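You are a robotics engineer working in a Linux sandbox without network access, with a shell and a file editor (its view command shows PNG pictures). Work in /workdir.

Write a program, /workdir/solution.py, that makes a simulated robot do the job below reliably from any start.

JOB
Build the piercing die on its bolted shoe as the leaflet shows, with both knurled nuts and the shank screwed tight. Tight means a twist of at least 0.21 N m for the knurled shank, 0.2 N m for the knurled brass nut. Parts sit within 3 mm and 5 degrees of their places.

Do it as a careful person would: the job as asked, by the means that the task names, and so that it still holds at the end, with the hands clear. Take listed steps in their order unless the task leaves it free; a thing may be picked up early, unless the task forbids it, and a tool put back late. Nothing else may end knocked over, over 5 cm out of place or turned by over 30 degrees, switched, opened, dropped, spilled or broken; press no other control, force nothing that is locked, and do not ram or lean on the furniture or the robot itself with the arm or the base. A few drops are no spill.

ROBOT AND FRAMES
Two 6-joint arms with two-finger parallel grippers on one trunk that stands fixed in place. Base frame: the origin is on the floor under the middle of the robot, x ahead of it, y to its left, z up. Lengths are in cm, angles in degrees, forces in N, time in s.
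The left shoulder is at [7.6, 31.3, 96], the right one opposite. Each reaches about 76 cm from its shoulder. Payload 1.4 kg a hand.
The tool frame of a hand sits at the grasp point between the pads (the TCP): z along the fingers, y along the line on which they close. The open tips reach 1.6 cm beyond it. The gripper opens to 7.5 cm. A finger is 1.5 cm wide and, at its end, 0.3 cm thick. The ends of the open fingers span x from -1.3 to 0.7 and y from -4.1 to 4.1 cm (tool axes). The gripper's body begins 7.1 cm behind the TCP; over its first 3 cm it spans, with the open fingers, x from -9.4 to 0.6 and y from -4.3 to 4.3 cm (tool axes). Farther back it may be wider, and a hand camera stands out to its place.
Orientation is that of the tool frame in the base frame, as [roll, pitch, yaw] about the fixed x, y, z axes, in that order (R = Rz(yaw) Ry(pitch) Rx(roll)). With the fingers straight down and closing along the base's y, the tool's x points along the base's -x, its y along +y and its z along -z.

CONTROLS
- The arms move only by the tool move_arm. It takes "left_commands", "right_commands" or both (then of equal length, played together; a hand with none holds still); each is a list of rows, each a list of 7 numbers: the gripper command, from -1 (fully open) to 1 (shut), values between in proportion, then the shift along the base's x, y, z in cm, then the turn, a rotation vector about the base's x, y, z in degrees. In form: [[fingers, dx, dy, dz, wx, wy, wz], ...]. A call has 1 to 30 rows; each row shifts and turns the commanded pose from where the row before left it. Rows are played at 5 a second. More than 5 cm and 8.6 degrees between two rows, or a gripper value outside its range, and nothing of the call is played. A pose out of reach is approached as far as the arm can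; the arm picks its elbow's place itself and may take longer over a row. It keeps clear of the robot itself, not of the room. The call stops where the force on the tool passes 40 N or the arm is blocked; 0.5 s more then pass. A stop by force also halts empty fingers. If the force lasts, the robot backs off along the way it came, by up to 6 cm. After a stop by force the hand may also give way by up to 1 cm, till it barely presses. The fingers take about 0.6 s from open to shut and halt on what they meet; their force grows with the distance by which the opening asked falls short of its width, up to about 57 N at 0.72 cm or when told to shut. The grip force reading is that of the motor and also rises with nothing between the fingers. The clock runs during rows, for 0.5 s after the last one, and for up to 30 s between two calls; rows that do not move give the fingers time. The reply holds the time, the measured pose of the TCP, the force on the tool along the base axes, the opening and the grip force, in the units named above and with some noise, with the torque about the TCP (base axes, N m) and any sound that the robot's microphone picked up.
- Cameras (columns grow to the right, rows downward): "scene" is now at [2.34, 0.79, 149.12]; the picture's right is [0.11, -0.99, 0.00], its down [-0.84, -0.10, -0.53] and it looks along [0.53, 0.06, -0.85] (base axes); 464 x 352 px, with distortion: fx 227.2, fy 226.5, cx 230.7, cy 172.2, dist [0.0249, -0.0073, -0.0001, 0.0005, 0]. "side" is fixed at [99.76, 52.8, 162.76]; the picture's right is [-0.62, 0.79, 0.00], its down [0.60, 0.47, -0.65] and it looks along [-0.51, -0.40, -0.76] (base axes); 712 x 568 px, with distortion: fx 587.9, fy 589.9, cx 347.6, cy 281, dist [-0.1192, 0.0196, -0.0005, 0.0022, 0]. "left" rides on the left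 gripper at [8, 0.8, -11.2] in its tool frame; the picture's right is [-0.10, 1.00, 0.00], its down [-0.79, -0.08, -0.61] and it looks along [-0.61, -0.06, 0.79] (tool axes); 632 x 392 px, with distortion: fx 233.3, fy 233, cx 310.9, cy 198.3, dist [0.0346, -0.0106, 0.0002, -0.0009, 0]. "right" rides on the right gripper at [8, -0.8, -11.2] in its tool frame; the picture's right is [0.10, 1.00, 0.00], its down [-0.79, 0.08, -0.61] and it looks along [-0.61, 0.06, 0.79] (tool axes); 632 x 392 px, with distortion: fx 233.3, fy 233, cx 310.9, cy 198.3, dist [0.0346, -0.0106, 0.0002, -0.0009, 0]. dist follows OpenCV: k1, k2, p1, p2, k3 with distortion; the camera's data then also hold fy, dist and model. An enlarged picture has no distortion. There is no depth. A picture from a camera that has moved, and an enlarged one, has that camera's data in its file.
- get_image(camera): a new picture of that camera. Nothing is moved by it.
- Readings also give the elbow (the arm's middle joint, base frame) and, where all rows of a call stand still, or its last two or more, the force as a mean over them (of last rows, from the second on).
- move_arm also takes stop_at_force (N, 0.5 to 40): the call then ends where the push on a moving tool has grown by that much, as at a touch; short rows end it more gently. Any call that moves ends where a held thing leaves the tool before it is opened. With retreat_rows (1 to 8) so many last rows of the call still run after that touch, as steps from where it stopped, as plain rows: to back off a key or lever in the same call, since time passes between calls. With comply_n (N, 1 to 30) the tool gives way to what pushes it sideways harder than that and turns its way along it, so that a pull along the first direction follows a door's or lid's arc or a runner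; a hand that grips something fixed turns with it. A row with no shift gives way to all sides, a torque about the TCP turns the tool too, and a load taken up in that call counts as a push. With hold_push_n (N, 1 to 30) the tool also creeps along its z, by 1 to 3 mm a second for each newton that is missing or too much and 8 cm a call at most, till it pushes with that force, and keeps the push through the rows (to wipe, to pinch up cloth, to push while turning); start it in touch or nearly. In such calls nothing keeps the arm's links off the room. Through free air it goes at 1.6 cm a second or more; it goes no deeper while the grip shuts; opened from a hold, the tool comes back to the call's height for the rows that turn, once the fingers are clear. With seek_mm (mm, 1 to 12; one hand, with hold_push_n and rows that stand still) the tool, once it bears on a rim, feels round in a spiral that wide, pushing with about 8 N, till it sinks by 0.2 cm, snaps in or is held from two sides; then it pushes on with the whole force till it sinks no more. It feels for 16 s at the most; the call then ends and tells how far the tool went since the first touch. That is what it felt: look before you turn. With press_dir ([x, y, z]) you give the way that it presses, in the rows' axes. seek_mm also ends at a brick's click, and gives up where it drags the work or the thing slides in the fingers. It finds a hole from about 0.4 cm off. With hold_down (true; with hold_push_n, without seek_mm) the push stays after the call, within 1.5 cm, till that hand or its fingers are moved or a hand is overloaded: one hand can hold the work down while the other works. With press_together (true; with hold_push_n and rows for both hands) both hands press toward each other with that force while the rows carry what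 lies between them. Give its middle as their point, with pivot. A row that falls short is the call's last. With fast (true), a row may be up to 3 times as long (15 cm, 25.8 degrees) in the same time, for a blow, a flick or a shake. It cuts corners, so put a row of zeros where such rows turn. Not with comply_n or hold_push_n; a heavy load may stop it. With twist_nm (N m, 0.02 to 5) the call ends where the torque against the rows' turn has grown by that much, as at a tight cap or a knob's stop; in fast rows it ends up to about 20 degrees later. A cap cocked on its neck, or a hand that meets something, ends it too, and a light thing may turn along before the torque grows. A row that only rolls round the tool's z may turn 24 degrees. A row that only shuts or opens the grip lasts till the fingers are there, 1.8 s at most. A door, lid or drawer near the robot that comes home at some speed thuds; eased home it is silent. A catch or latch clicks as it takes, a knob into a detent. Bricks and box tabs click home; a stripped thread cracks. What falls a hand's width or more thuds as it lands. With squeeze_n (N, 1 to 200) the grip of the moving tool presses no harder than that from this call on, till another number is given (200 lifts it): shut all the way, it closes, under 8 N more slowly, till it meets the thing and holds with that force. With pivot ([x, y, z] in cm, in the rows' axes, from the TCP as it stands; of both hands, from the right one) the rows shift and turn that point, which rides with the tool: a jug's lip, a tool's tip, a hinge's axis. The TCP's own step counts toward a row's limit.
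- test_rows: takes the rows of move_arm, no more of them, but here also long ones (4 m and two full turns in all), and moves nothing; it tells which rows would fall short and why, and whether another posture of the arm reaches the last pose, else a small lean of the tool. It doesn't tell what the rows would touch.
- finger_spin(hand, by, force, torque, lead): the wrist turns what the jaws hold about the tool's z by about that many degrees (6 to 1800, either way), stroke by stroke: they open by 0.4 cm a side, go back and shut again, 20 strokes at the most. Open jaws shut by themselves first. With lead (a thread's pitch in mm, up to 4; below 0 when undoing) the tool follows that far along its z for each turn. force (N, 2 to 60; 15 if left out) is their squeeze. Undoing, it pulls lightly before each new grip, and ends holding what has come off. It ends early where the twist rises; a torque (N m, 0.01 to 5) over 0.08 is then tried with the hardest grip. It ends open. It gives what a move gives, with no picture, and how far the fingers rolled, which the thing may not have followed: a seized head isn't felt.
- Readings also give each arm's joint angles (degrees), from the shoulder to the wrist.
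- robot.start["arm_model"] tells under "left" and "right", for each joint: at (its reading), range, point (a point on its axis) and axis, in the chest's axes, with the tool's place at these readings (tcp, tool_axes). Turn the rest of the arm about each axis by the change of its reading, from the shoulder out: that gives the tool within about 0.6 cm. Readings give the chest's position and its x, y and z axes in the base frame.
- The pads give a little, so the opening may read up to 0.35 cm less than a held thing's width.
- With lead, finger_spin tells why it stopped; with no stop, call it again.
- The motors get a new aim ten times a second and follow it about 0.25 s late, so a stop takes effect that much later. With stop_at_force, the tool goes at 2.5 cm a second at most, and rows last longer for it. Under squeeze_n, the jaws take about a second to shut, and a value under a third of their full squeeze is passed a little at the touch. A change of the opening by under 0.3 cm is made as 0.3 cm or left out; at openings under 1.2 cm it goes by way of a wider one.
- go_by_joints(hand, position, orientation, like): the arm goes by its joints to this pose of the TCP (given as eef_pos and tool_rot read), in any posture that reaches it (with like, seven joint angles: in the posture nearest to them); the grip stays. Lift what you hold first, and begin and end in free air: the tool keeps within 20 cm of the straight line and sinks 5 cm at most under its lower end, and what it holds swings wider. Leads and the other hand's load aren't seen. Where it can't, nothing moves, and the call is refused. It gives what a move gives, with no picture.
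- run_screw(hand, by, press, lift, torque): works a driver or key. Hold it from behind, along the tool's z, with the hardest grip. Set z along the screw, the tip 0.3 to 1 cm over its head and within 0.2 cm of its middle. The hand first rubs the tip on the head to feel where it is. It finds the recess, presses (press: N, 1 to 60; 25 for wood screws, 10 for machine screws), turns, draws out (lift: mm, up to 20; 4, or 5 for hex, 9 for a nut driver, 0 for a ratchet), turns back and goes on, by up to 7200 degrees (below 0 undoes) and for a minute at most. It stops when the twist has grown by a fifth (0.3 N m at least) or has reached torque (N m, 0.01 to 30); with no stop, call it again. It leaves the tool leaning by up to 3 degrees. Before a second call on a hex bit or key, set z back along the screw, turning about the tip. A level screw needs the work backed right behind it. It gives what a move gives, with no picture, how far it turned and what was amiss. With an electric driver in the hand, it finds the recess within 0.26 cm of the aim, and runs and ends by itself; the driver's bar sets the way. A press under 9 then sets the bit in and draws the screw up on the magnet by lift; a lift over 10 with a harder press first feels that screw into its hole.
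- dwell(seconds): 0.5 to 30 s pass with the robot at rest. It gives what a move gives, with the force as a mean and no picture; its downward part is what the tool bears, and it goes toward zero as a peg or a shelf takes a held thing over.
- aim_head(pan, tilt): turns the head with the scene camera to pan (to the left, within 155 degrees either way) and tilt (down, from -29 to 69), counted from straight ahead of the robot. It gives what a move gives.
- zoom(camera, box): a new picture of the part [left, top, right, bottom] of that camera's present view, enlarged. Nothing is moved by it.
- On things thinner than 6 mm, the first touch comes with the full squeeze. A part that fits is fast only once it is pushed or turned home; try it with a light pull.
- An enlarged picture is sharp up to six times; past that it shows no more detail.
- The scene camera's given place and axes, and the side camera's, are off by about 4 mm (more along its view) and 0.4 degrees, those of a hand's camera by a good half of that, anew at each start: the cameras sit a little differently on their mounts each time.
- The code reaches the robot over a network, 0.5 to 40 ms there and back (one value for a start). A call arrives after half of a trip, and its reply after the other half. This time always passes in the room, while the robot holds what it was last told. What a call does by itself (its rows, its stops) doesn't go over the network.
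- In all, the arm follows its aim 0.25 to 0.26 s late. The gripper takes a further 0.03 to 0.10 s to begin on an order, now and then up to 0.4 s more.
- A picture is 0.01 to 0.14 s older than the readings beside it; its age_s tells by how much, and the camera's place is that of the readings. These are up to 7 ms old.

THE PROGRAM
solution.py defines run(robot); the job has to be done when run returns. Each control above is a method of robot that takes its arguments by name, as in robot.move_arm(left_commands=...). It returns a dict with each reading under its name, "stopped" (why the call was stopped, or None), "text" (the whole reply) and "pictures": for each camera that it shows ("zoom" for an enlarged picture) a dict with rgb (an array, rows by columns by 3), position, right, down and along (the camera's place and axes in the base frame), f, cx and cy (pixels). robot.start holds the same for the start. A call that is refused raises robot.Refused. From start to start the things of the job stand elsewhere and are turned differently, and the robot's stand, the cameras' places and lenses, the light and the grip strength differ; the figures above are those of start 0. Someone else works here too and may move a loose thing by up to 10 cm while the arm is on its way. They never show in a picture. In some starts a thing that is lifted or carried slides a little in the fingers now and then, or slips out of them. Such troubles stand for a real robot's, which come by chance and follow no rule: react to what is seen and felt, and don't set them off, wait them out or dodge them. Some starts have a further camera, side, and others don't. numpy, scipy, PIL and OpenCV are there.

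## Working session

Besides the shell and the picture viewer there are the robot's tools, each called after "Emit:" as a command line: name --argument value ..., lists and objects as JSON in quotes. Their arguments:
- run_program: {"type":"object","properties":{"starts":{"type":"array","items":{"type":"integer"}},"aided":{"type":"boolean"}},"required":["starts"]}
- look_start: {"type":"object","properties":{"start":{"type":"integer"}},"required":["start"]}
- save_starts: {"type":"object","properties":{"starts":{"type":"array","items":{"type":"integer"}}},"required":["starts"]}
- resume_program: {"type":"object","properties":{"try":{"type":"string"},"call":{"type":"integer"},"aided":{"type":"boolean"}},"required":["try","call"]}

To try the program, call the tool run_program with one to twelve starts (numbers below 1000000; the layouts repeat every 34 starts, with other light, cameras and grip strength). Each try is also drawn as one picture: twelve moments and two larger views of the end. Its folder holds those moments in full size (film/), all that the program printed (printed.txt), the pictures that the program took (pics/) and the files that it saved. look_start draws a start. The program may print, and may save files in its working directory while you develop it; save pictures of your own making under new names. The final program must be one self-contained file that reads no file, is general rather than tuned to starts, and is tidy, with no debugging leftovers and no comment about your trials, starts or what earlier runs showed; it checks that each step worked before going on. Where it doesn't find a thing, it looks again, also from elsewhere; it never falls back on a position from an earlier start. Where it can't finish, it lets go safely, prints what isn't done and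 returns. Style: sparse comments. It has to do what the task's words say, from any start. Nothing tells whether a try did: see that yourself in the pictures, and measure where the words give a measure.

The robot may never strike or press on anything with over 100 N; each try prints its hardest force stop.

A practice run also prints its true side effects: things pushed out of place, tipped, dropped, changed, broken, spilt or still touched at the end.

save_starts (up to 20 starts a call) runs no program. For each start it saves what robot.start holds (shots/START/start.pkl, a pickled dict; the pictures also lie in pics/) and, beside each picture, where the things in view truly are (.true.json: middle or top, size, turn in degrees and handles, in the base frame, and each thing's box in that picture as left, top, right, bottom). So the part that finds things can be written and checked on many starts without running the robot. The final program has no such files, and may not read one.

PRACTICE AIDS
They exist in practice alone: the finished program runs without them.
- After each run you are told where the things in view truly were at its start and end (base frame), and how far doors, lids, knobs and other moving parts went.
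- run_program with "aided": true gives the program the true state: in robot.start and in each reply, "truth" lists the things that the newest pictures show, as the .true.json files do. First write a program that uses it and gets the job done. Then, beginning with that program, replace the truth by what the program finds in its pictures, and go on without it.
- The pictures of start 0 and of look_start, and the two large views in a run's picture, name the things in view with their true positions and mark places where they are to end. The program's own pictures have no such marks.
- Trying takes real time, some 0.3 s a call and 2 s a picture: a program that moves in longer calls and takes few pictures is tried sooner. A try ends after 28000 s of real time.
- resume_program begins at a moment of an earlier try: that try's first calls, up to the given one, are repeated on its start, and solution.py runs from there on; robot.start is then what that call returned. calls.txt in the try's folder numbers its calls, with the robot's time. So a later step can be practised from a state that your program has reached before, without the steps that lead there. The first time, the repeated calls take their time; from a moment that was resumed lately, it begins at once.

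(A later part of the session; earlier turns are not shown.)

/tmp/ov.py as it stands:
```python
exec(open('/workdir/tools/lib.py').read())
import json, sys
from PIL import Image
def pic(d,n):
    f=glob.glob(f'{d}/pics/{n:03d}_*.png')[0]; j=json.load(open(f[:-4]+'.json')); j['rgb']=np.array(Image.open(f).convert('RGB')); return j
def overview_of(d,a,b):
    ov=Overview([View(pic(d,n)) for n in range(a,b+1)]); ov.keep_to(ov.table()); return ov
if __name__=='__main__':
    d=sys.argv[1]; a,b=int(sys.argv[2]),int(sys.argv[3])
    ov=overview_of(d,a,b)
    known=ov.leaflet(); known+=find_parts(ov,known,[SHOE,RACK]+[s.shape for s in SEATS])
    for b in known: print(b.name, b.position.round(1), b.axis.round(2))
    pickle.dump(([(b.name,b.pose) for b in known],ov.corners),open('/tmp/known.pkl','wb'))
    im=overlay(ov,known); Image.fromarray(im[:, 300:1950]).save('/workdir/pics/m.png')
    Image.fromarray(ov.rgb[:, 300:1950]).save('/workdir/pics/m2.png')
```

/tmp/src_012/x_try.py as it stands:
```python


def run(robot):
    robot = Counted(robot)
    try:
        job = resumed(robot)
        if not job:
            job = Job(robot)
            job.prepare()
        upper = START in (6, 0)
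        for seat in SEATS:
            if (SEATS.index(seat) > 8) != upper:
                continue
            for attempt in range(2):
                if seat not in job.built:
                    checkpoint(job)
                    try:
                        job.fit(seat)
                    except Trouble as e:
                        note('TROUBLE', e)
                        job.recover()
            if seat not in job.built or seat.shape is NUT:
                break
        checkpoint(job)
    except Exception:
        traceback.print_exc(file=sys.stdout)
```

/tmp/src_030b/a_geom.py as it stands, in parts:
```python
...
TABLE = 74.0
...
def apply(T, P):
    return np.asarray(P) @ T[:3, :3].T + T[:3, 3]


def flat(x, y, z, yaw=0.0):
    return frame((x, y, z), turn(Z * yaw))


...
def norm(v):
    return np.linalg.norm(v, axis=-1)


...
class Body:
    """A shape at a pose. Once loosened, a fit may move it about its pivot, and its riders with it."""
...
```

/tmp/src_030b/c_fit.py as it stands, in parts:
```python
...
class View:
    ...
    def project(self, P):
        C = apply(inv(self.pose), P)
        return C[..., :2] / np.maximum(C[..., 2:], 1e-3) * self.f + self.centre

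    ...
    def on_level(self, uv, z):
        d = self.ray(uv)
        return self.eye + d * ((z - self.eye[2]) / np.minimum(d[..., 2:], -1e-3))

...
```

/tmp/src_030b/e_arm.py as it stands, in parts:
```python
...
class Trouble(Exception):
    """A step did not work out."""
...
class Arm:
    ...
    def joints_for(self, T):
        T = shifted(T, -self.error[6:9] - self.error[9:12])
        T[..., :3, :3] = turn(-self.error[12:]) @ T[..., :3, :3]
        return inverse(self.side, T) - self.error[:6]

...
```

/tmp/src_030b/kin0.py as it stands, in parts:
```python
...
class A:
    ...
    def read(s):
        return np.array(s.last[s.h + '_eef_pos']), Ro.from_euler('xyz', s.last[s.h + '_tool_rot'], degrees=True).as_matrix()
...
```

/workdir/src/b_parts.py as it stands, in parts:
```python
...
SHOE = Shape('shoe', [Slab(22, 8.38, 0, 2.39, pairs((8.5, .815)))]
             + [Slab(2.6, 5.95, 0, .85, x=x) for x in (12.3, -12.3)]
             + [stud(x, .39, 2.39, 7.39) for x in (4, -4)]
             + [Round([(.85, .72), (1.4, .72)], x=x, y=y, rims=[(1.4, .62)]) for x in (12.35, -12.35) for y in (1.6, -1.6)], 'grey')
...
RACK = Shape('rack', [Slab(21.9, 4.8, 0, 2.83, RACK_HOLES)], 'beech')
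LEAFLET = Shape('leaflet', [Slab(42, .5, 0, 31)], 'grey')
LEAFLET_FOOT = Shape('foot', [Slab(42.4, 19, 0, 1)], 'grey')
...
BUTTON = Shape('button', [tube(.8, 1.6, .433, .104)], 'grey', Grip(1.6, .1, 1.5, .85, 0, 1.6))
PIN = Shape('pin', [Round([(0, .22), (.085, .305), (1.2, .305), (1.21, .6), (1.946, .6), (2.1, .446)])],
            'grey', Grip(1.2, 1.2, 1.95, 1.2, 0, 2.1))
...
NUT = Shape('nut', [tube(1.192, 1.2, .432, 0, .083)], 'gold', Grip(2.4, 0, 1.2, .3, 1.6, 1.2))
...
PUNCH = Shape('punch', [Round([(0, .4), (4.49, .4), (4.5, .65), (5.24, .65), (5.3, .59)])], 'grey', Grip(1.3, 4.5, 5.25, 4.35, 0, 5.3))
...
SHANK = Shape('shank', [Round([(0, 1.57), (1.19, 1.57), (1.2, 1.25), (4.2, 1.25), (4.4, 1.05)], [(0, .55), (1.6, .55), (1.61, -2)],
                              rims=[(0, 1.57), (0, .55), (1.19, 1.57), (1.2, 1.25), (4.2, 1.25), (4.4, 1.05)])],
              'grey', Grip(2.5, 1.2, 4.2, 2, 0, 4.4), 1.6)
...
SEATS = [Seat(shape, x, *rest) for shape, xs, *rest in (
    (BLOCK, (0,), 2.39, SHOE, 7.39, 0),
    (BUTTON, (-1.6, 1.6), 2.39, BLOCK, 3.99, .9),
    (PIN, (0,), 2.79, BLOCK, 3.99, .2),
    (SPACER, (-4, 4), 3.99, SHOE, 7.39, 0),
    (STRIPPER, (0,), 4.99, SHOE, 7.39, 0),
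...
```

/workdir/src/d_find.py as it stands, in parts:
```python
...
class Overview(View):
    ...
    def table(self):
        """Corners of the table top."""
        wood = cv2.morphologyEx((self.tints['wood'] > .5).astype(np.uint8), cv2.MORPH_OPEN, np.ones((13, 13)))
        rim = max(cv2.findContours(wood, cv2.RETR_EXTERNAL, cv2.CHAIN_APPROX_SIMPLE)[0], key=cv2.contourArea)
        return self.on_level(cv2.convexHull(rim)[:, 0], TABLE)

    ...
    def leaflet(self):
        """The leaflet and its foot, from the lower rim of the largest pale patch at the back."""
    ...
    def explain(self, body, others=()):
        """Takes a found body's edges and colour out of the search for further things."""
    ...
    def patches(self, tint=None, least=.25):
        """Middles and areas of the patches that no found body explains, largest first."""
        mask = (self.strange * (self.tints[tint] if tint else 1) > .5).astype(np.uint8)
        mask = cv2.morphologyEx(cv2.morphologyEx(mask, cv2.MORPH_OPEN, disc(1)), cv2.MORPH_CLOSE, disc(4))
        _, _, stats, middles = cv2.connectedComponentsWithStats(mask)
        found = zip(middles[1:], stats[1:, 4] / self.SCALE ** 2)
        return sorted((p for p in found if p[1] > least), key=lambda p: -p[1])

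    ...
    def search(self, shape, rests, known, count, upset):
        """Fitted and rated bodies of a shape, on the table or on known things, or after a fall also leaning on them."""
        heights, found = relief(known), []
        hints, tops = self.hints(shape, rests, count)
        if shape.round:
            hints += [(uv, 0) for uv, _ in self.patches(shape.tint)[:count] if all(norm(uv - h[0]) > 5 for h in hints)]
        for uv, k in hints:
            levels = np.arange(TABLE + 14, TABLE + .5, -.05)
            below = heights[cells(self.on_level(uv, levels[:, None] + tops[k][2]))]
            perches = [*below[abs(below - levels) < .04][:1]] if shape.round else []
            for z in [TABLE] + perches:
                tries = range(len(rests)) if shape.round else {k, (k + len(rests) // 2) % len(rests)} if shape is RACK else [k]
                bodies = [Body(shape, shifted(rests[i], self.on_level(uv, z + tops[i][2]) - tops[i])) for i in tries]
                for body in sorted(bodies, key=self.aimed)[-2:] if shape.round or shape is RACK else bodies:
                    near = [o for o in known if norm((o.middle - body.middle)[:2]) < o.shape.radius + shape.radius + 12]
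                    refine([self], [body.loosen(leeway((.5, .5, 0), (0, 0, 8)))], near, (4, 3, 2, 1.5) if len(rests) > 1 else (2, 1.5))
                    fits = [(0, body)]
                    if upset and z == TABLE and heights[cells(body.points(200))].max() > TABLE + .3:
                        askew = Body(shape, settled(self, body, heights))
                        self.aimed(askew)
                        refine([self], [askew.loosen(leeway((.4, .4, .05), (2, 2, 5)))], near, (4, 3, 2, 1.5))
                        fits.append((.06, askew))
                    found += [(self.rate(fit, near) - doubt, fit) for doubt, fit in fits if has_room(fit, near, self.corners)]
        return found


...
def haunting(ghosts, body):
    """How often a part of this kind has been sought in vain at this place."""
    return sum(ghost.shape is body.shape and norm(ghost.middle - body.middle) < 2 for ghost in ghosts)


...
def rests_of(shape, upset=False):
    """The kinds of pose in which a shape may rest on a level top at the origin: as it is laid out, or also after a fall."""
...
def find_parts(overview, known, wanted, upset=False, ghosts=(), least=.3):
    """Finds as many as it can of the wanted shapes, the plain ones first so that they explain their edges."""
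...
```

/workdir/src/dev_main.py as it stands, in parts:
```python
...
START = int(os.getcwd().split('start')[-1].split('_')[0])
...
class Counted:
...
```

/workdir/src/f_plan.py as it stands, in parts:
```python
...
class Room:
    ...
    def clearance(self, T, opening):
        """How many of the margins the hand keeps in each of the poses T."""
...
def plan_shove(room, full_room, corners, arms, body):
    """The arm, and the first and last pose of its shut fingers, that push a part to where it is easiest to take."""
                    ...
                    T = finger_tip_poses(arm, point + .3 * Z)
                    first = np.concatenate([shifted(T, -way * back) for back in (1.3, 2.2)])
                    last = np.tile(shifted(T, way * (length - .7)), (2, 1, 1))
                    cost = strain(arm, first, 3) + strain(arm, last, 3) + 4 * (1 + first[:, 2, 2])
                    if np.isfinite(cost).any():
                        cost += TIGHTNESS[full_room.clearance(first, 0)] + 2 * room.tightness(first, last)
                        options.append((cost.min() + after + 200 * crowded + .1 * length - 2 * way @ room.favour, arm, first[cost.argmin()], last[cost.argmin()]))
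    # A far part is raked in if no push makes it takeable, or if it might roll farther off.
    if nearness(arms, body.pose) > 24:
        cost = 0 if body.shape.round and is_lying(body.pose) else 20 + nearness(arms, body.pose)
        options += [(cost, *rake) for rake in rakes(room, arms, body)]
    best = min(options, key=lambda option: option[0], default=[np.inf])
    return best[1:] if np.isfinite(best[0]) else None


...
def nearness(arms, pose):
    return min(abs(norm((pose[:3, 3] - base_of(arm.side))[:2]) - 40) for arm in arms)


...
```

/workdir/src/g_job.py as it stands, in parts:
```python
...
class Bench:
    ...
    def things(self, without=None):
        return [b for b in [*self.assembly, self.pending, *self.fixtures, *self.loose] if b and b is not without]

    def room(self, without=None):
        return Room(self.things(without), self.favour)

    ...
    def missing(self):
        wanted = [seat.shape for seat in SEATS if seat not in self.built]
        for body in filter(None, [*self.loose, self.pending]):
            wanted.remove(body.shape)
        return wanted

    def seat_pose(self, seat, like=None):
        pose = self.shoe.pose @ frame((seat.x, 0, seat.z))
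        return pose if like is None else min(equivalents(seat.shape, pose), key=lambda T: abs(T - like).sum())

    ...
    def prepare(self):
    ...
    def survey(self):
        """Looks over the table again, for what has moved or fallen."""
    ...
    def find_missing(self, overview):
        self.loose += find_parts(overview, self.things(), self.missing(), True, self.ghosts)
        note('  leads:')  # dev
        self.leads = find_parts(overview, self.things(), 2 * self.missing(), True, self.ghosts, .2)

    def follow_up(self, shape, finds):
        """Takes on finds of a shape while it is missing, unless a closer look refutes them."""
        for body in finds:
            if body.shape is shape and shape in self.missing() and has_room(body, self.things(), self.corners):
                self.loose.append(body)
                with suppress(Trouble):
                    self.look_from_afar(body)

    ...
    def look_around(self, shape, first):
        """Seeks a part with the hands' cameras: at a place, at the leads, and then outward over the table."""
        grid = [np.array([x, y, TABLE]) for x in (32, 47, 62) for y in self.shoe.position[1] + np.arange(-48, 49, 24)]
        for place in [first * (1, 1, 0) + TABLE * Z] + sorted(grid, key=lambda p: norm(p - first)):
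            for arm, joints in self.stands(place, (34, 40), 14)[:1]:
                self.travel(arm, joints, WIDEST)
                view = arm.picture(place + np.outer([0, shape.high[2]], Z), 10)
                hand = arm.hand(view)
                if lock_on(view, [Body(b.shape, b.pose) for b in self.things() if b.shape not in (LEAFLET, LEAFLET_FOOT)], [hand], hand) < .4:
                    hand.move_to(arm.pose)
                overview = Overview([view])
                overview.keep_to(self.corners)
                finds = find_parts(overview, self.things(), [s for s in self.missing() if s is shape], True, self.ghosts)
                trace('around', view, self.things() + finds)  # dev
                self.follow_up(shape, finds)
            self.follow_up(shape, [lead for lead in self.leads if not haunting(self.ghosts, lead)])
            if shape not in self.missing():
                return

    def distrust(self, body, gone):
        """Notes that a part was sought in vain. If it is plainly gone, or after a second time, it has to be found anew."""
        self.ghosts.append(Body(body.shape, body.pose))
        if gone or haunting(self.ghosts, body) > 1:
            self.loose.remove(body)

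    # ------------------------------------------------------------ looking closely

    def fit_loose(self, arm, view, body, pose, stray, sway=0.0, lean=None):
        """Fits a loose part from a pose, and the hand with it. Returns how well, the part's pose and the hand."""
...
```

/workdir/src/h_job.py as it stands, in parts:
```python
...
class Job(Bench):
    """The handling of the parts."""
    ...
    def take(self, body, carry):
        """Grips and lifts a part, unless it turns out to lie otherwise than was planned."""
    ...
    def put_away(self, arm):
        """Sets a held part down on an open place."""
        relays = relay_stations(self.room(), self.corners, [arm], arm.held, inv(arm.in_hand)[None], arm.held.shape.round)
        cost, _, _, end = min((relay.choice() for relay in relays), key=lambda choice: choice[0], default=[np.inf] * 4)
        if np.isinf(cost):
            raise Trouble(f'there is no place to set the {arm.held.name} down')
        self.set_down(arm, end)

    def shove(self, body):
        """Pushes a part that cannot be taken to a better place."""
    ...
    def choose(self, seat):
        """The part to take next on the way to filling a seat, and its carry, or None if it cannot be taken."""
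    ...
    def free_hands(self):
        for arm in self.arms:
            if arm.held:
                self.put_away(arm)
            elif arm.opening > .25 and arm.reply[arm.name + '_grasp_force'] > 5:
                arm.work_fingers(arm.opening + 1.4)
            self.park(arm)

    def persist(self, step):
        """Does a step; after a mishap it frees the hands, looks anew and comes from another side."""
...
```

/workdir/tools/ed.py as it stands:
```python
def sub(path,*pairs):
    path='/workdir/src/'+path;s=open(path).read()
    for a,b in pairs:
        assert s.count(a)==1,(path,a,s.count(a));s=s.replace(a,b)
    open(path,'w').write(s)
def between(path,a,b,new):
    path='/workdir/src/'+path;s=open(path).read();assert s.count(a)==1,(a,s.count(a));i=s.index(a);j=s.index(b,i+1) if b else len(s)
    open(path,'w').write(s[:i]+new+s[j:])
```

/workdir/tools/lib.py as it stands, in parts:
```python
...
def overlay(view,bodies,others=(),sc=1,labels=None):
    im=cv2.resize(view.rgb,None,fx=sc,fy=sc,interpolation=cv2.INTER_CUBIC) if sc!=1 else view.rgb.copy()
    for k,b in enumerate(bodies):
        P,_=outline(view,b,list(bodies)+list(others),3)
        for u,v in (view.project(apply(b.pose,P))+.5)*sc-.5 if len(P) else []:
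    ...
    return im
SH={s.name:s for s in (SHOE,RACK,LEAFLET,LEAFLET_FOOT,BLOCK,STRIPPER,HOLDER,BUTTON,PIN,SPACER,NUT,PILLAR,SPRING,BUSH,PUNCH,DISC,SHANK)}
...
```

```bash
cd /workdir; cat > /tmp/evalfind.py <<'EOF'
__name__='x'
exec(open('/tmp/ov.py').read())
np.set_printoptions(precision=1,suppress=True,linewidth=200)
firsts=pickle.load(open('/tmp/firsts.pkl','rb'))
LOG=[]
def note(*a): LOG.append(a)
for s in sorted(firsts)[int(sys.argv[1])::2]:
    d,a,b=firsts[s]; t=time.time()
    ov=overview_of(d,a,b); LOG.clear()
    known=ov.leaflet(); known+=find_parts(ov,known,[SHOE,RACK]+[x.shape for x in SEATS])
    low=' '.join(l[0].split(None,1)[1] for l in LOG if float(l[0].split()[-1])<.6); n=len(LOG); LOG.clear()
    extra=find_parts(ov,known,[PIN,PIN,BUTTON,BUTTON,PUNCH,SHANK,NUT],True,(),.17)
    print(s,n,'LOW',low,'| EXTRA',' '.join('%s%s'%(l[0].split(None,1)[1],l[1]) for l in LOG),'%.0fs'%(time.time()-t),flush=True)
    pickle.dump(([(b.name,b.pose) for b in known],ov.corners),open(f'/tmp/known_{s}.pkl','wb'))
EOF
(python3 /tmp/evalfind.py 0 > /tmp/ef0.txt 2>&1 &) ; python3 /tmp/evalfind.py 1 > /tmp/ef1.txt 2>&1; sleep 8; cat /tmp/ef0.txt /tmp/ef1.txt
```

```text
20 22 LOW punch 0.56 punch 0.54 | EXTRA punch 0.26[40.6 -2.9 75.8] shank 0.20[ 25.1 -67.   78.4] button 0.22[44.1 -8.4 76.4] button 0.19[44.6 -1.4 77.2] pin 0.24[40.4 -1.7 75. ] 23s
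22 22 LOW  | EXTRA punch 0.34[45.   1.8 75.7] button 0.24[48.4 -3.7 76.4] button 0.22[48.8 -4.6 77.2] pin 0.26[44.4  3.7 76.6] pin 0.20[44.7  3.3 74. ] 22s
24 21 LOW punch 0.52 punch 0.51 | EXTRA punch 0.28[40.7 -2.9 75.8] shank 0.19[ 25.  -66.9  78.4] nut 0.18[65.9 -5.2 82.8] button 0.24[28.7 36.6 74.8] button 0.20[44.4 -0.7 77.2] pin 0.50[28.7 37.9 74. ] pin 0.46[29.5 38.9 74.6] 22s
26 22 LOW punch 0.53 punch 0.52 button 0.46 | EXTRA punch 0.44[46.1 11.5 76.7] nut 0.19[66.2  1.6 83. ] shank 0.18[51.8 -2.6 76.4] button 0.23[50.1 13.8 76.4] button 0.22[47.  22.1 74.8] pin 0.23[46.  13.2 76.7] pin 0.21[46.4 12.8 74. ] 19s
28 22 LOW punch 0.56 punch 0.54 button 0.54 | EXTRA punch 0.33[40.   3.  75.9] nut 0.18[63.9 15.4 81.5] button 0.23[43.8  8.7 77.2] button 0.23[42.6 -7.5 75.2] pin 0.26[39.8  1.8 75. ] pin 0.21[ 34.1 -35.5  75.3] 22s
30 22 LOW punch 0.56 punch 0.55 | EXTRA punch 0.23[39.9  5.4 75.3] button 0.23[41.3 15.9 77.2] button 0.20[42.6 16.7 74.7] pin 0.25[40.   8.1 76.7] pin 0.22[43.8  8.3 76.4] 27s
95 22 LOW punch 0.59 punch 0.58 | EXTRA punch 0.47[49.8 -1.8 76.8] nut 0.18[68.2 -0.9 82.1] button 0.23[49.6 -2.7 77.1] button 0.22[53.9  3.9 76.4] pin 0.20[56.5 -4.3 77. ] pin 0.19[54.9 12.2 74.7] 30s
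111 21 LOW punch 0.59 punch 0.59 | EXTRA punch 0.31[74.3 30.2 74. ] nut 0.20[72.1  0.7 86.7] button 0.25[51.2  8.2 74.6] button 0.25[49.7 -6.9 77. ] pin 0.31[49.9 -0.7 76.7] pin 0.27[50.1 -1.4 75. ] 25s
21 22 LOW punch 0.54 punch 0.52 button 0.48 button 0.47 | EXTRA punch 0.34[44.6 11.5 76.7] nut 0.18[72.7 -4.7 79.2] shank 0.17[50.4 -2.5 76.4] button 0.23[48.7 13.7 76.4] button 0.19[48.7  5.8 76.4] pin 0.22[ 30.1 -12.4  76.9] pin 0.22[34.2  7.4 75.6] 23s
23 22 LOW punch 0.52 punch 0.51 button 0.56 pin 0.58 | EXTRA punch 0.38[42.1 -5.2 76.8] button 0.27[39.5 -3.4 76.9] button 0.27[ 45.5 -17.3  74.7] pin 0.26[39.7 -8.4 76.8] pin 0.22[40.2 -8.2 76.1] 22s
25 22 LOW punch 0.59 punch 0.59 pin 0.42 | EXTRA punch 0.25[40.1 -6.7 76.8] shank 0.28[ 44.2 -70.7  75.7] button 0.37[ 50.4 -69.9  74.8] button 0.21[44.1 -8.8 76.4] pin 0.23[44.6 -0.2 77. ] pin 0.19[ 49.  -68.9  75.3] 19s
27 22 LOW punch 0.58 punch 0.55 button 0.58 | EXTRA punch 0.42[49.5  1.5 76.8] nut 0.19[66.4 -6.3 83.3] shank 0.18[36.5 -6.6 77.3] button 0.25[49.1  2.4 77.3] button 0.19[ 55.1 -12.5  74.7] pin 0.18[56.2 -4.6 77. ] pin 0.18[53.5 11.8 74.7] 21s
29 22 LOW pillar 0.56 button 0.58 button 0.52 pin 0.32 | EXTRA punch 0.26[39.4 11.1 76.3] button 0.30[40.9 20.9 77.2] button 0.19[41.7 21.2 74.8] pin 0.24[44.4 12.7 77. ] pin 0.19[43.6 13.1 76.4] 21s
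61 22 LOW  | EXTRA punch 0.48[50.2  1.9 76.8] nut 0.21[67.7 -6.1 83. ] button 0.26[49.8  2.8 77.3] button 0.20[54.3 -3.9 76.4] pin 0.23[ 55.1 -11.7  75.3] pin 0.22[36.4 -4.1 76.2] 28s
104 22 LOW punch 0.57 punch 0.57 pin 0.56 | EXTRA punch 0.24[40.5 -2.9 75.1] button 0.25[40.3  3.1 77.1] button 0.21[44.9 -4.6 77.2] pin 0.19[44.3  4.3 76.4] pin 0.19[45.   5.1 77. ] 29s
118 22 LOW punch 0.56 punch 0.54 button 0.46 | EXTRA punch 0.31[40.9 -3.5 75.7] shank 0.27[44.6  7.2 74.7] button 0.28[44.4 -9.1 76.4] button 0.22[41.5  7.5 74.8] pin 0.25[ 46.  -17.6  74.7] pin 0.22[40.8 -2.2 75. ] 29s
```

```bash
cd /workdir; cat > /tmp/v2.py <<'EOF'
__name__='x'
exec(open('/tmp/ov.py').read())
firsts=pickle.load(open('/tmp/firsts.pkl','rb'))
ims=[]
for s,p in ((24,(29,38)),(111,(66,28)),(25,(50,-66))):
    ov=overview_of(*firsts[s]); known=[Body(SH[n],T) for n,T in pickle.load(open(f'/tmp/known_{s}.pkl','rb'))[0]]
    print(s,sorted(b.name for b in known))
    u,v=ov.project(np.array([*p,74.])).astype(int)
    ims.append(cv2.resize(overlay(ov,known)[max(v-150,0):max(v-150,0)+300,max(u-150,0):u+150],(520,520),interpolation=cv2.INTER_CUBIC))
Image.fromarray(np.hstack(ims)).save('/workdir/pics/m.png')
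EOF
python3 /tmp/v2.py
```

```text
24 ['block', 'bush', 'bush', 'button', 'disc', 'foot', 'holder', 'leaflet', 'nut', 'nut', 'pillar', 'pillar', 'pin', 'punch', 'punch', 'rack', 'shank', 'shoe', 'spacer', 'spacer', 'spring', 'spring', 'stripper']
111 ['block', 'bush', 'bush', 'button', 'button', 'disc', 'foot', 'holder', 'leaflet', 'nut', 'nut', 'pillar', 'pin', 'punch', 'punch', 'rack', 'shank', 'shoe', 'spacer', 'spacer', 'spring', 'spring', 'stripper']
25 ['block', 'bush', 'bush', 'button', 'button', 'disc', 'foot', 'holder', 'leaflet', 'nut', 'nut', 'pillar', 'pillar', 'pin', 'punch', 'punch', 'rack', 'shank', 'shoe', 'spacer', 'spacer', 'spring', 'spring', 'stripper']
```

View /workdir/pics/m.png

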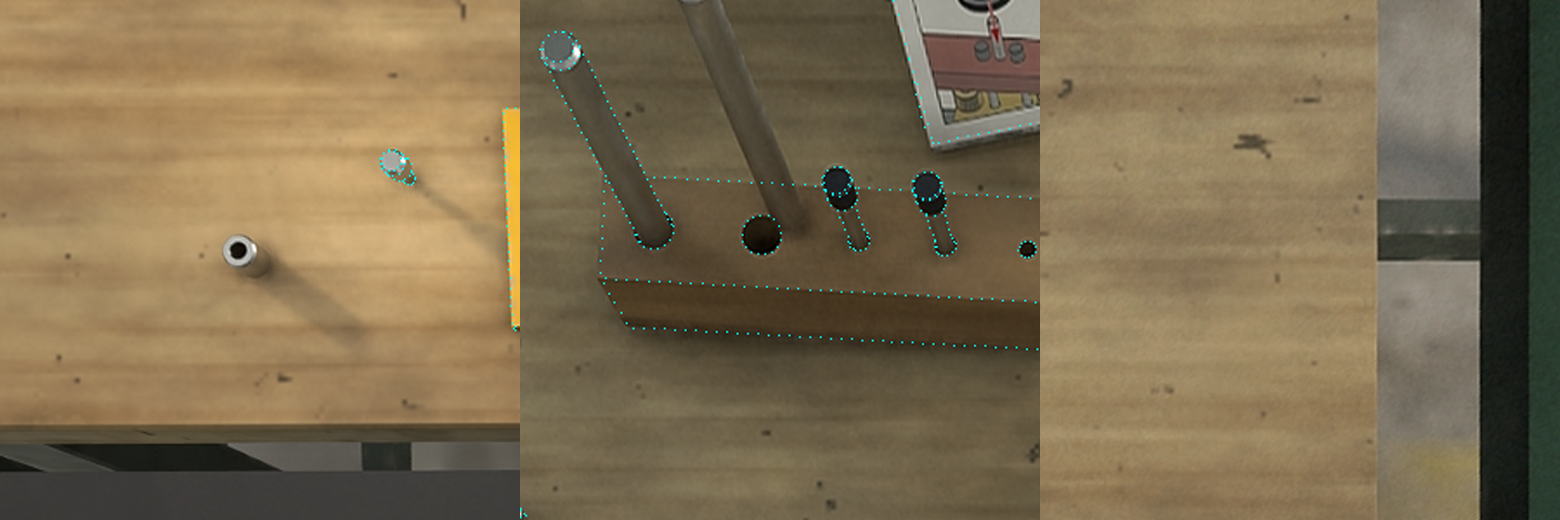

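```bash
cd /workdir; cat > /tmp/v3.py <<'EOF'
__name__='x'
exec(open('/tmp/ov.py').read())
np.set_printoptions(precision=1,suppress=True,linewidth=200)
firsts=pickle.load(open('/tmp/firsts.pkl','rb'))
ov=overview_of(*firsts[24]); known=[Body(SH[n],T) for n,T in pickle.load(open(f'/tmp/known_24.pkl','rb'))[0]]
known=[b for b in known if b.shape not in (BUTTON,PIN)]
for b in known: ov.explain(b,known)
for rests in rests_of(BUTTON):
    hints,tops=ov.hints(BUTTON,rests,8)
    print([ (ov.on_level(uv,75.6)[:2]) for uv,k in hints])
    print([ (ov.on_level(uv,74.5)[:2],round(a,2)) for uv,a in ov.patches('grey')[:8]])
    for s,b in ov.search(BUTTON,rests,known,6,False): print('%.2f'%s,b.middle,b.axis)
u,v=ov.project(np.array([28.7,37.9,74.5])).astype(int)
crop=lambda a: cv2.resize(a[v-40:v+40,u-50:u+50],None,fx=4,fy=4,interpolation=cv2.INTER_CUBIC)
g=lambda a: np.dstack([np.clip(a*255,0,255).astype(np.uint8)]*3)
top=np.hstack([crop(ov.rgb),crop(g(ov.tints['grey'])),crop(g(ov.strange)),crop(g(norm(ov.edges)))])
ov=overview_of(*firsts[25]); im=ov.rgb.copy(); cv2.polylines(im,[ov.project(ov.corners).astype(np.int32)],True,(255,0,255),3)
Image.fromarray(np.vstack([top,cv2.resize(im,(1600,590))])).save('/workdir/pics/m.png')
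EOF
python3 /tmp/v3.py
```

```text
[array([25.8,  7.8]), array([28.9, 38.3]), array([45.5, -8.7]), array([45.5, -0.7]), array([33.1, 30.8]), array([ 43.1, -17. ]), array([46.1,  7.6]), array([43. ,  7.6])]
[(array([26.1,  7.9]), np.float64(1.94)), (array([29.3, 38.8]), np.float64(1.94)), (array([33.5, 31.4]), np.float64(1.0))]
0.64 [25.8  7.8 74.8] [ 0. -0.  1.]
0.20 [28.1 37.1 74.8] [ 0. -0.  1.]
0.19 [44.2 -8.5 77.2] [-0.  0.  1.]
0.27 [33.  30.8 74.8] [-0.  0.  1.]
0.18 [ 42.7 -16.8  75.5] [-0. -0.  1.]
```

View /workdir/pics/m.png

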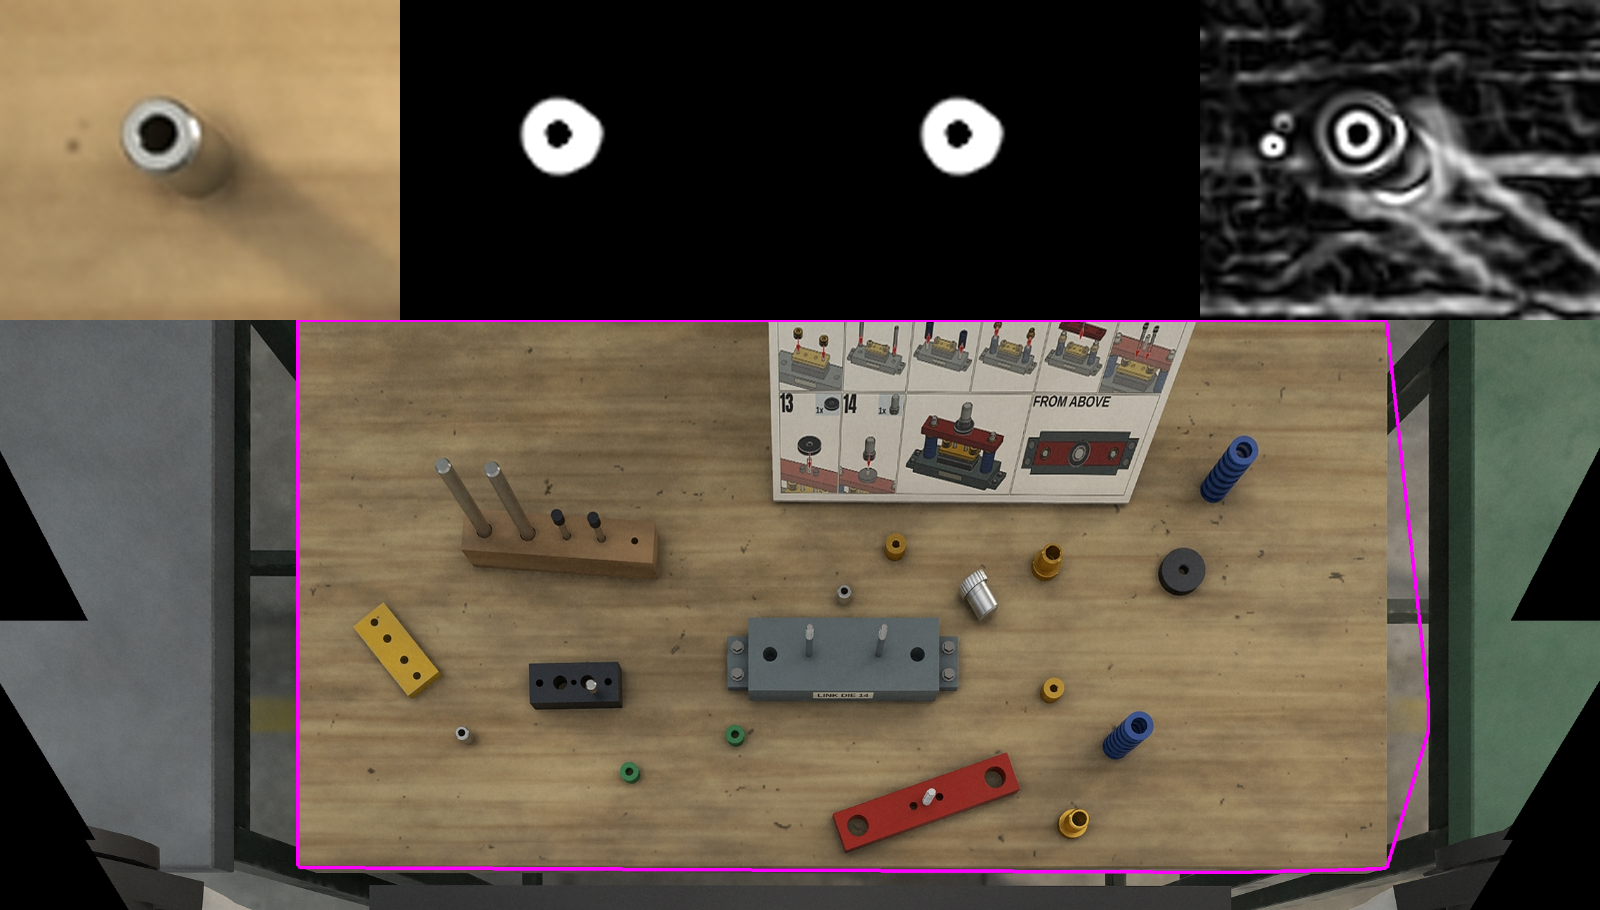

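```bash
cd /workdir; cat > /tmp/e3.py <<'EOF'
exec(open('/workdir/tools/ed.py').read())
sub('d_find.py',
("""        wood = cv2.morphologyEx((self.tints['wood'] > .5).astype(np.uint8), cv2.MORPH_OPEN, np.ones((13, 13)))
        rim = max(cv2.findContours(wood, cv2.RETR_EXTERNAL, cv2.CHAIN_APPROX_SIMPLE)[0], key=cv2.contourArea)
""","""        wood = (self.tints['wood'] > .5).astype(np.uint8)
        for size in (13, 61):
            wood = cv2.morphologyEx(wood, cv2.MORPH_OPEN, np.ones((size, size)))
            rim = max(cv2.findContours(wood, cv2.RETR_EXTERNAL, cv2.CHAIN_APPROX_SIMPLE)[0], key=cv2.contourArea)
            wood = cv2.fillPoly(0 * wood, [rim], 1)
"""),
("""                for body in sorted(bodies, key=self.aimed)[-2:] if shape.round or shape is RACK else bodies:
""","""                hinted = [Body(shape, bodies[k].pose)] if shape.round else []
                for body in hinted + sorted(bodies, key=self.aimed)[-2:] if shape.round or shape is RACK else bodies:
"""))
EOF
python3 /tmp/e3.py; sed -i "s/^    print(s,n,/    print(s,n,ov.corners.min(0)[:2],ov.corners.max(0)[:2],/" /tmp/evalfind.py
(python3 /tmp/evalfind.py 0 > /tmp/ef0.txt 2>&1 &) ; python3 /tmp/evalfind.py 1 > /tmp/ef1.txt 2>&1; sleep 8; cat /tmp/ef0.txt /tmp/ef1.txt
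```

```text
20 22 [ 20.2 -69.5] [86.  60.8] LOW punch 0.56 punch 0.54 | EXTRA punch 0.26[40.6 -2.9 75.8] shank 0.21[ 25.  -67.   78.4] button 0.23[38.  -1.9 76.6] button 0.22[44.1 -8.4 76.4] 32s
22 22 [ 24.3 -64.6] [86.  65.4] LOW  | EXTRA punch 0.34[45.   1.8 75.7] button 0.24[48.4 -3.7 76.4] button 0.24[45.4 12.3 75. ] pin 0.26[44.4  3.7 76.6] pin 0.22[44.8  3.3 74. ] 39s
24 22 [ 20.3 -69.4] [86. 60.] LOW punch 0.52 punch 0.51 button 0.48 | EXTRA punch 0.28[40.7 -2.9 75.8] nut 0.18[65.9 -5.2 82.8] button 0.27[ 41.  -16.7  75. ] button 0.20[44.4 -0.7 77.2] pin 0.27[40.3 -1.8 75.1] pin 0.19[44.6 -7.8 77. ] 39s
26 22 [ 25.7 -55.7] [86.  75.2] LOW punch 0.53 punch 0.52 button 0.46 | EXTRA punch 0.46[45.9 11.5 76.8] nut 0.19[66.2  1.6 83. ] shank 0.18[51.8 -2.6 76.4] button 0.23[50.1 13.8 76.4] button 0.22[47.  22.1 74.8] pin 0.25[45.8 13.1 76.9] pin 0.21[46.4 12.8 74. ] 41s
28 22 [ 19.6 -60.4] [86.  69.8] LOW punch 0.56 punch 0.54 button 0.54 | EXTRA punch 0.33[40.   3.  75.9] nut 0.18[63.9 15.4 81.5] button 0.23[43.8  8.7 77.2] button 0.23[42.6 -7.5 75.2] pin 0.26[39.8  1.8 75. ] pin 0.21[ 34.1 -35.5  75.3] 42s
30 22 [ 20.2 -60.2] [86.  69.1] LOW punch 0.56 punch 0.55 | EXTRA punch 0.25[40.1  6.4 76.8] button 0.23[41.3 15.9 77.2] button 0.21[39.8  7.3 77.2] pin 0.22[43.8  8.3 76.4] pin 0.17[42.5  0.8 79.9] 40s
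95 22 [ 29.8 -65.2] [86.  65.2] LOW punch 0.59 punch 0.58 | EXTRA punch 0.47[49.8 -1.8 76.8] nut 0.21[68.4 -0.7 82. ] button 0.33[49.5 -2.7 76.6] button 0.23[50.8 12.2 75. ] pin 0.20[53.6  3.8 76.4] pin 0.20[56.5 -4.3 77. ] 38s
111 21 [ 30.2 -68.8] [86.  60.7] LOW punch 0.59 punch 0.59 | EXTRA punch 0.45[49.8 -6.  76.8] nut 0.25[72.7  0.6 85.9] shank 0.18[54.8  8.2 77. ] button 0.42[78.  31.9 74. ] button 0.39[78.5 32.2 74.8] pin 0.27[49.3 -7.5 77.5] pin 0.23[50.3 -6.4 76.3] 37s
21 22 [ 24.9 -54.8] [86.  74.7] LOW punch 0.54 punch 0.52 button 0.48 button 0.47 | EXTRA punch 0.34[44.6 11.5 76.7] shank 0.20[28.7 71.7 78.4] nut 0.18[72.7 -4.7 79.2] button 0.29[49.3 -3.  75.5] button 0.23[48.7 13.7 76.4] pin 0.25[45.1 12.8 74. ] pin 0.22[ 30.1 -12.4  76.9] 32s
23 22 [ 19.8 -70.1] [86.  60.8] LOW punch 0.52 punch 0.51 button 0.56 pin 0.59 | EXTRA punch 0.38[42.1 -5.2 76.8] shank 0.18[ 79.1 -67.5  78.4] button 0.41[ 40.3 -17.1  75.2] button 0.28[ 45.6 -17.3  74.7] pin 0.29[41.6 -3.5 77. ] pin 0.26[39.7 -8.4 76.8] 38s
25 22 [ 20.9 -69.7] [86.  59.6] LOW punch 0.59 punch 0.59 pin 0.42 | EXTRA punch 0.25[40.1 -6.7 76.8] shank 0.17[ 24.6 -67.1  78.4] button 0.40[38.6 -7.5 76.8] button 0.21[ 46.6 -17.3  75.2] pin 0.23[44.4 -9.7 77. ] pin 0.23[44.6 -0.2 77. ] 41s
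27 22 [ 29.6 -65.3] [86.  64.2] LOW punch 0.58 punch 0.55 button 0.59 | EXTRA punch 0.42[49.5  1.5 76.8] nut 0.19[66.4 -6.3 83.3] shank 0.18[36.5 -6.6 77.3] button 0.33[50.3 11.7 74.9] button 0.31[ 50.1 -12.3  74.9] pin 0.21[50.   2.7 74. ] pin 0.20[49.2  3.1 77.1] 39s
29 22 [ 19.8 -55.7] [86.  74.3] LOW pillar 0.56 button 0.58 button 0.52 pin 0.32 | EXTRA punch 0.26[39.4 11.1 76.3] shank 0.19[80.2 71.2 78.4] button 0.38[40.4 21.7 75.1] button 0.30[40.9 20.9 77.2] pin 0.26[39.6 12.8 76.7] pin 0.24[44.4 12.7 77. ] 39s
61 22 [ 30.1 -65.2] [86.  65.4] LOW  | EXTRA punch 0.48[50.2  1.9 76.8] nut 0.21[67.7 -6.1 83. ] button 0.26[49.8  2.8 77.3] button 0.21[54.3  4.  76.4] pin 0.23[ 55.1 -11.7  75.3] pin 0.22[54.8 -3.1 77. ] 40s
104 22 [ 20.5 -64.3] [86.  65.4] LOW punch 0.57 punch 0.57 pin 0.56 | EXTRA punch 0.24[40.5 -2.9 75.1] button 0.31[39.2  3.  76.5] button 0.21[44.9 -4.6 77.2] pin 0.20[45.1  4.5 76.4] pin 0.19[45.   5.1 77. ] 40s
118 22 [ 20.3 -71.2] [86.  60.4] LOW punch 0.56 punch 0.54 button 0.46 | EXTRA punch 0.31[40.9 -3.5 75.7] shank 0.27[44.6  7.2 74.7] button 0.29[41.1  7.1 75.1] button 0.28[44.4 -9.1 76.4] pin 0.25[40.6 -2.2 75. ] pin 0.25[ 46.  -17.6  74.7] 42s
```

```bash
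cd /workdir; cat > /tmp/e4.py <<'EOF'
exec(open('/workdir/tools/ed.py').read())
sub('g_job.py',
("""        self.loose += find_parts(overview, self.things(), self.missing(), True, self.ghosts)
""","""        self.loose += find_parts(overview, self.things(), self.missing(), True, self.ghosts, .45)
"""),
("""        for place in [first * (1, 1, 0) + TABLE * Z] + sorted(grid, key=lambda p: norm(p - first)):
""","""        for k, place in enumerate([first * (1, 1, 0) + TABLE * Z] + sorted(grid, key=lambda p: norm(p - first))):
"""),
("""            self.follow_up(shape, [lead for lead in self.leads if not haunting(self.ghosts, lead)])
""","""            self.follow_up(shape, [] if k else self.leads)
"""))
sub('h_job.py',
("""        self.loose.remove(body)
        self.survey()
""","""        self.loose.remove(body)
        self.survey()
        if body.shape in self.missing():
            self.look_around(body.shape, body.middle)
"""))
sub('f_plan.py',
("""    if nearness(arms, body.pose) > 24:
""","""    if nearness(arms, body.pose) > 24 and floor < TABLE + .25:
"""))
EOF
python3 /tmp/e4.py
cat > src/x_far.py <<'EOF'


def run(robot):
    robot = Counted(robot)
    try:
        job = Job(robot)
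        job.prepare()

        def fetch():
            if SHANK in job.missing():
                job.look_around(SHANK, job.mishap)
            for _ in range(10):
                body, carry = job.choose(SEATS[-1])
                note('SHANK at', body.middle, body.axis, carry and carry.cost)
                if not carry or haunting(job.ghosts, body) == 2:
                    job.shove(body)
                elif job.take(body, carry):
                    return job.put_away(carry.arm)
            raise Trouble('not fetched')
        if START % 34 == 27:
            job.persist(fetch)
        else:
            for seat in SEATS[:4]:
                if seat.shape is PIN and START == 97:
                    job.loose = [b for b in job.loose if b.shape is not PIN]
                    job.survey()
                job.persist(partial(job.fit, seat))
        job.free_hands()
        note('fetched')
    except Exception:
        traceback.print_exc(file=sys.stdout)


PATIENCE = 420
EOF
cat > /tmp/g29.py <<'EOF'
exec(open('/workdir/tools/lib.py').read())
np.set_printoptions(precision=2,suppress=True,linewidth=200)
class R: start=pickle.load(open('/workdir/shots/0/start.pkl','rb'))
def scene(s,upto):
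    known,corners=pickle.load(open(f'/tmp/known_{s}.pkl','rb'))
    job=Job(R); B=[Body(SH[n],T) for n,T in known]
    job.corners=corners; job.shoe=next(b for b in B if b.shape is SHOE)
    job.fixtures=[b for b in B if b.shape in (LEAFLET,LEAFLET_FOOT,RACK)]; job.loose=[b for b in B if b.shape.grip]
    for a in job.arms: a.q=a.home.copy()
    for seat in SEATS[:upto]:
        b=next(b for b in job.loose if b.shape is seat.shape); job.loose.remove(b); b.pose=job.seat_pose(seat); job.built[seat]=b
    return job
if __name__=='__main__':
    job=scene(29,3)
    pin=next(b for b in job.loose if b.shape is PIN)
    for yaw in (-101,-90,-80):
        T=flat(0,0,TABLE,yaw)@PIN.lying; T[:2,3]+=np.array([40.95,-3.9])-apply(T,PIN.middle)[:2]; pin.pose=T
        body,c=job.choose(SEATS[3]); print(body.middle,body.axis)
        if c: g=c.start@c.grasp; print('cost %.1f'%c.cost,c.arm.name,c.final,g[:3,2],g[:3,1],job.room(body).clearance(g[None],2.4),c.arm.joints_for(g))
        else:
            p=plan_shove(job.room(body),job.room(),job.corners,job.arms,body); print('shove',p and (p[0].name,p[1][:3,3],p[2][:3,3],p[1][:3,2]))
EOF
python3 /tmp/g29.py; python3 tools/build.py x_far; python3 tools/build.py x_try; time python3 tools/fake.py 3 | tail -5
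```

```text
[40.95 -3.9  74.6 ] [-0.19 -0.98  0.  ]
shove ('right', array([41.57, -6.21, 75.86]), array([35.85, -2.91, 75.86]), array([ 0.58,  0.41, -0.71]))
[40.95 -3.9  74.6 ] [ 0. -1.  0.]
shove ('right', array([42.53, -6.43, 75.84]), array([36.04, -2.68, 75.84]), array([ 0.58,  0.41, -0.71]))
[40.95 -3.9  74.6 ] [ 0.17 -0.98  0.  ]
shove ('right', array([42.68, -6.45, 75.84]), array([36.19, -2.7 , 75.84]), array([ 0.58,  0.41, -0.71]))
2556 lines
2538 lines
3 t 8 pics 2 calls 4
real	0m1.141s
user	0m1.119s
sys	0m0.116s
```

```bash
cd /workdir; cat src/x_try.py; sed -n 1,200p tools/fake.py | tail -30; ls /tmp/fake* -d; cat /tmp/fake*3/log.txt 2>/dev/null | tail -20
```

```text
_run = run
PATIENCE = 1900


def run(robot):
    robot = Counted(robot)
    job = resumed(robot)
    if not job:
        return _run(robot)
    try:
        job.build()
        job.free_hands()
    except Exception:
        traceback.print_exc(file=sys.stdout)
_press=Job.press
def press(self,seat): R.width=0;_press(self,seat);H[seat]=0
Job.press=press
_twist=Arm.twist
def twist(self,path,opening,fast):
    seat=H['now'];R.width=2*seat.shape.high[0];_twist(self,path,opening,fast);step=4
    H[seat]-=(len(path)-1)*step/360*.125
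    t=max(-H[seat],0)/.125*360/16*.2
    if self.fingers<.9 and t>.2: t=.2;H[seat]=-.125*16/360
    if t>.55: t=.55;H[seat]=-.125*44/360
    return t
Arm.twist=twist
_centre=Job.centre_holder
def centre(self,*tol):
    h=next(b for b in self.assembly if b.name=='holder');R.width=0
    if len(self.built)==len(SEATS) and 'tw' not in H: H['tw']=1;h.move_to(nudged(h.pose,np.r_[0,.2,0,0,0,-2.5],h.position))
    H['c']=h
    try: return _centre(self,*tol)
    finally: H['c']=None
Job.centre_holder=centre
_glide=Arm.glide
def glide(self,goal,pace=1.5,touching=False):
    a=self.pose;r=_glide(self,goal,pace,touching);h=H.get('c')
    if h and touching:
        d=unit((self.pose-a)[:3,3]*(1,1,0))*.1;lever=(apply(self.pose,TIP*Z)-h.position)*(1,1,0)
        h.move_to(nudged(h.pose,np.r_[d/2,np.degrees(np.cross(lever,d))/2/72],h.position))
    return r
Arm.glide=glide
G['run'](R)
print(S,'t %.0f pics %d calls %d'%(R.t,R.pics,DEV['calls']),file=out)
/tmp/fake_start0
/tmp/fake_start1
/tmp/fake_start10
/tmp/fake_start11
/tmp/fake_start12
/tmp/fake_start13
/tmp/fake_start2
/tmp/fake_start3
/tmp/fake_start4
/tmp/fake_start5
/tmp/fake_start6
/tmp/fake_start7
/tmp/fake_start8
/tmp/fake_start9
650 795       move [-1 -1  1 -1  1  1] lag [-0.11 -0.08  0.   -0.16 -0.12  0.01] bias [-0.01  0.03 -0.05 -0.06 -0.03 -0.09] play [0.24 1.15 0.43 0.46 0.45 0.36] e 81 shift [ 0.01 -0.01  0.    0.02 -0.03  0.01] 
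651 795   nudged 0.71 [-0.02 -0.03 -0.17] [-0.1  -0.73 -0.07 -0.03  0.27  0.04]
652 796       move [-1 -1  1 -1 -1  1] lag [-0.09  0.35 -0.25 -0.07 -0.22  0.02] bias [-0.01  0.03 -0.05 -0.06 -0.03 -0.09] play [0.24 1.15 0.43 0.46 0.45 0.36] e 81 shift [ 0.01 -0.01  0.    0.02 -0.03  0.01] 
653 796   nudged 0.91 [-0.02 -0.03 -0.12] [-0.09 -0.95  0.17  0.06 -0.02  0.02]
654 797       move [-1  1  1 -1  0  1] lag [-0.12  0.07  0.08 -0.04 -0.   -0.1 ] bias [-0.01  0.03 -0.05 -0.06 -0.03 -0.09] play [0.24 1.15 0.43 0.46 0.45 0.36] e 81 shift [ 0.01 -0.01  0.    0.02 -0.03  0.01] 
655 797   nudged 1.11 [-0.03  0.04 -0.08] [ 0.03 -1.1   0.09  0.02 -0.11  0.1 ]
656 797       move [-1 -1  1 -1  1  1] lag [-0.01 -0.16 -0.19  0.09 -0.09  0.02] bias [-0.01  0.03 -0.05 -0.06 -0.03 -0.09] play [0.24 1.15 0.43 0.46 0.45 0.36] e 82 shift [ 0.01 -0.01  0.    0.02 -0.03  0.01] 
657 797   nudged 1.31 [-0.02 -0.02 -0.04] [-0.12 -1.35 -0.22 -0.06  0.29  0.02]
658 799       move [ 1  1 -1  1 -1 -1] lag [ 0.06 -0.16 -0.01 -0.12 -0.19 -0.18] bias [-0.02  0.07 -0.03 -0.03  0.05 -0.03] play [0.24 1.15 0.43 0.46 0.45 0.37] e 79 shift [ 0.02 -0.02  0.   -0.    0.01 -0.02] 
659 800       move [ 1 -1 -1  1  0 -1] lag [-0.07  0.01  0.06 -0.23  0.   -0.08] bias [ 0.02  0.06 -0.02  0.01  0.05 -0.01] play [0.24 1.15 0.43 0.45 0.45 0.37] e 75 shift [ 0.02 -0.01  0.01  0.01  0.03 -0.03] 
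660 802       move [-1 -1 -1  1  1 -1] lag [-0.03  0.05 -0.13  0.11  0.25 -0.01] bias [ 0.03  0.01  0.02 -0.04 -0.17  0.01] play [0.24 1.15 0.43 0.45 0.46 0.37] e 70 shift [ 0.02 -0.01  0.    0.02  0.01 -0.04] 
661 802   HOLDER off [-0.02 -0.02 -0.04]
662 806       move [-1 -1  1  1 -1  1] lag [-0.06  0.12 -0.16 -0.02 -0.31  0.12] bias [ 0.04 -0.04  0.07  0.02  0.14 -0.07] play [0.24 1.15 0.43 0.45 0.46 0.37] e 100 shift [ 0.04  0.   -0.   -0.03 -0.03 -0.03] 
The die is built, with both nuts and the shank tight.
1 4       move [ 1 -1  1  1  1 -1] lag [-0.   -0.1   0.13 -0.03 -0.1  -0.02] bias [ 0.02  0.03 -0.04 -0.01  0.06  0.  ] play [0.28 1.16 0.42 0.45 0.5  0.42] e 100 shift [-0.    0.01  0.01 -0.04  0.03 -0.  ] 
2 4 mount [  7.99   0.7  -11.18]
3 8       move [-1 -1  1  1  1  1] lag [-0.03 -0.05 -0.06 -0.01 -0.02 -0.14] bias [0.04 0.03 0.03 0.01 0.01 0.07] play [0.28 1.16 0.42 0.45 0.5  0.42] e 100 shift [-0.    0.   -0.   -0.02  0.01 -0.05] 
4 8 mount [  8.02  -0.72 -11.2 ]
Stopped: argument of type 'Body' is not iterable
Not done: block, button, button, pin, spacer, spacer, stripper, nut, nut, pillar, pillar, spring, spring, bush, bush, holder, punch, punch, disc, shank, centring of the holder
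```

```bash
cd /workdir; grep -n "leaflet\|find_parts" tools/fake.py | cut -c1-260
```

```text
39:    def leaflet(s): return next((b for b in FOUND if b.name=='leaflet'),None)
47:         take_overview=lambda *a:Ov(),find_parts=find)
```

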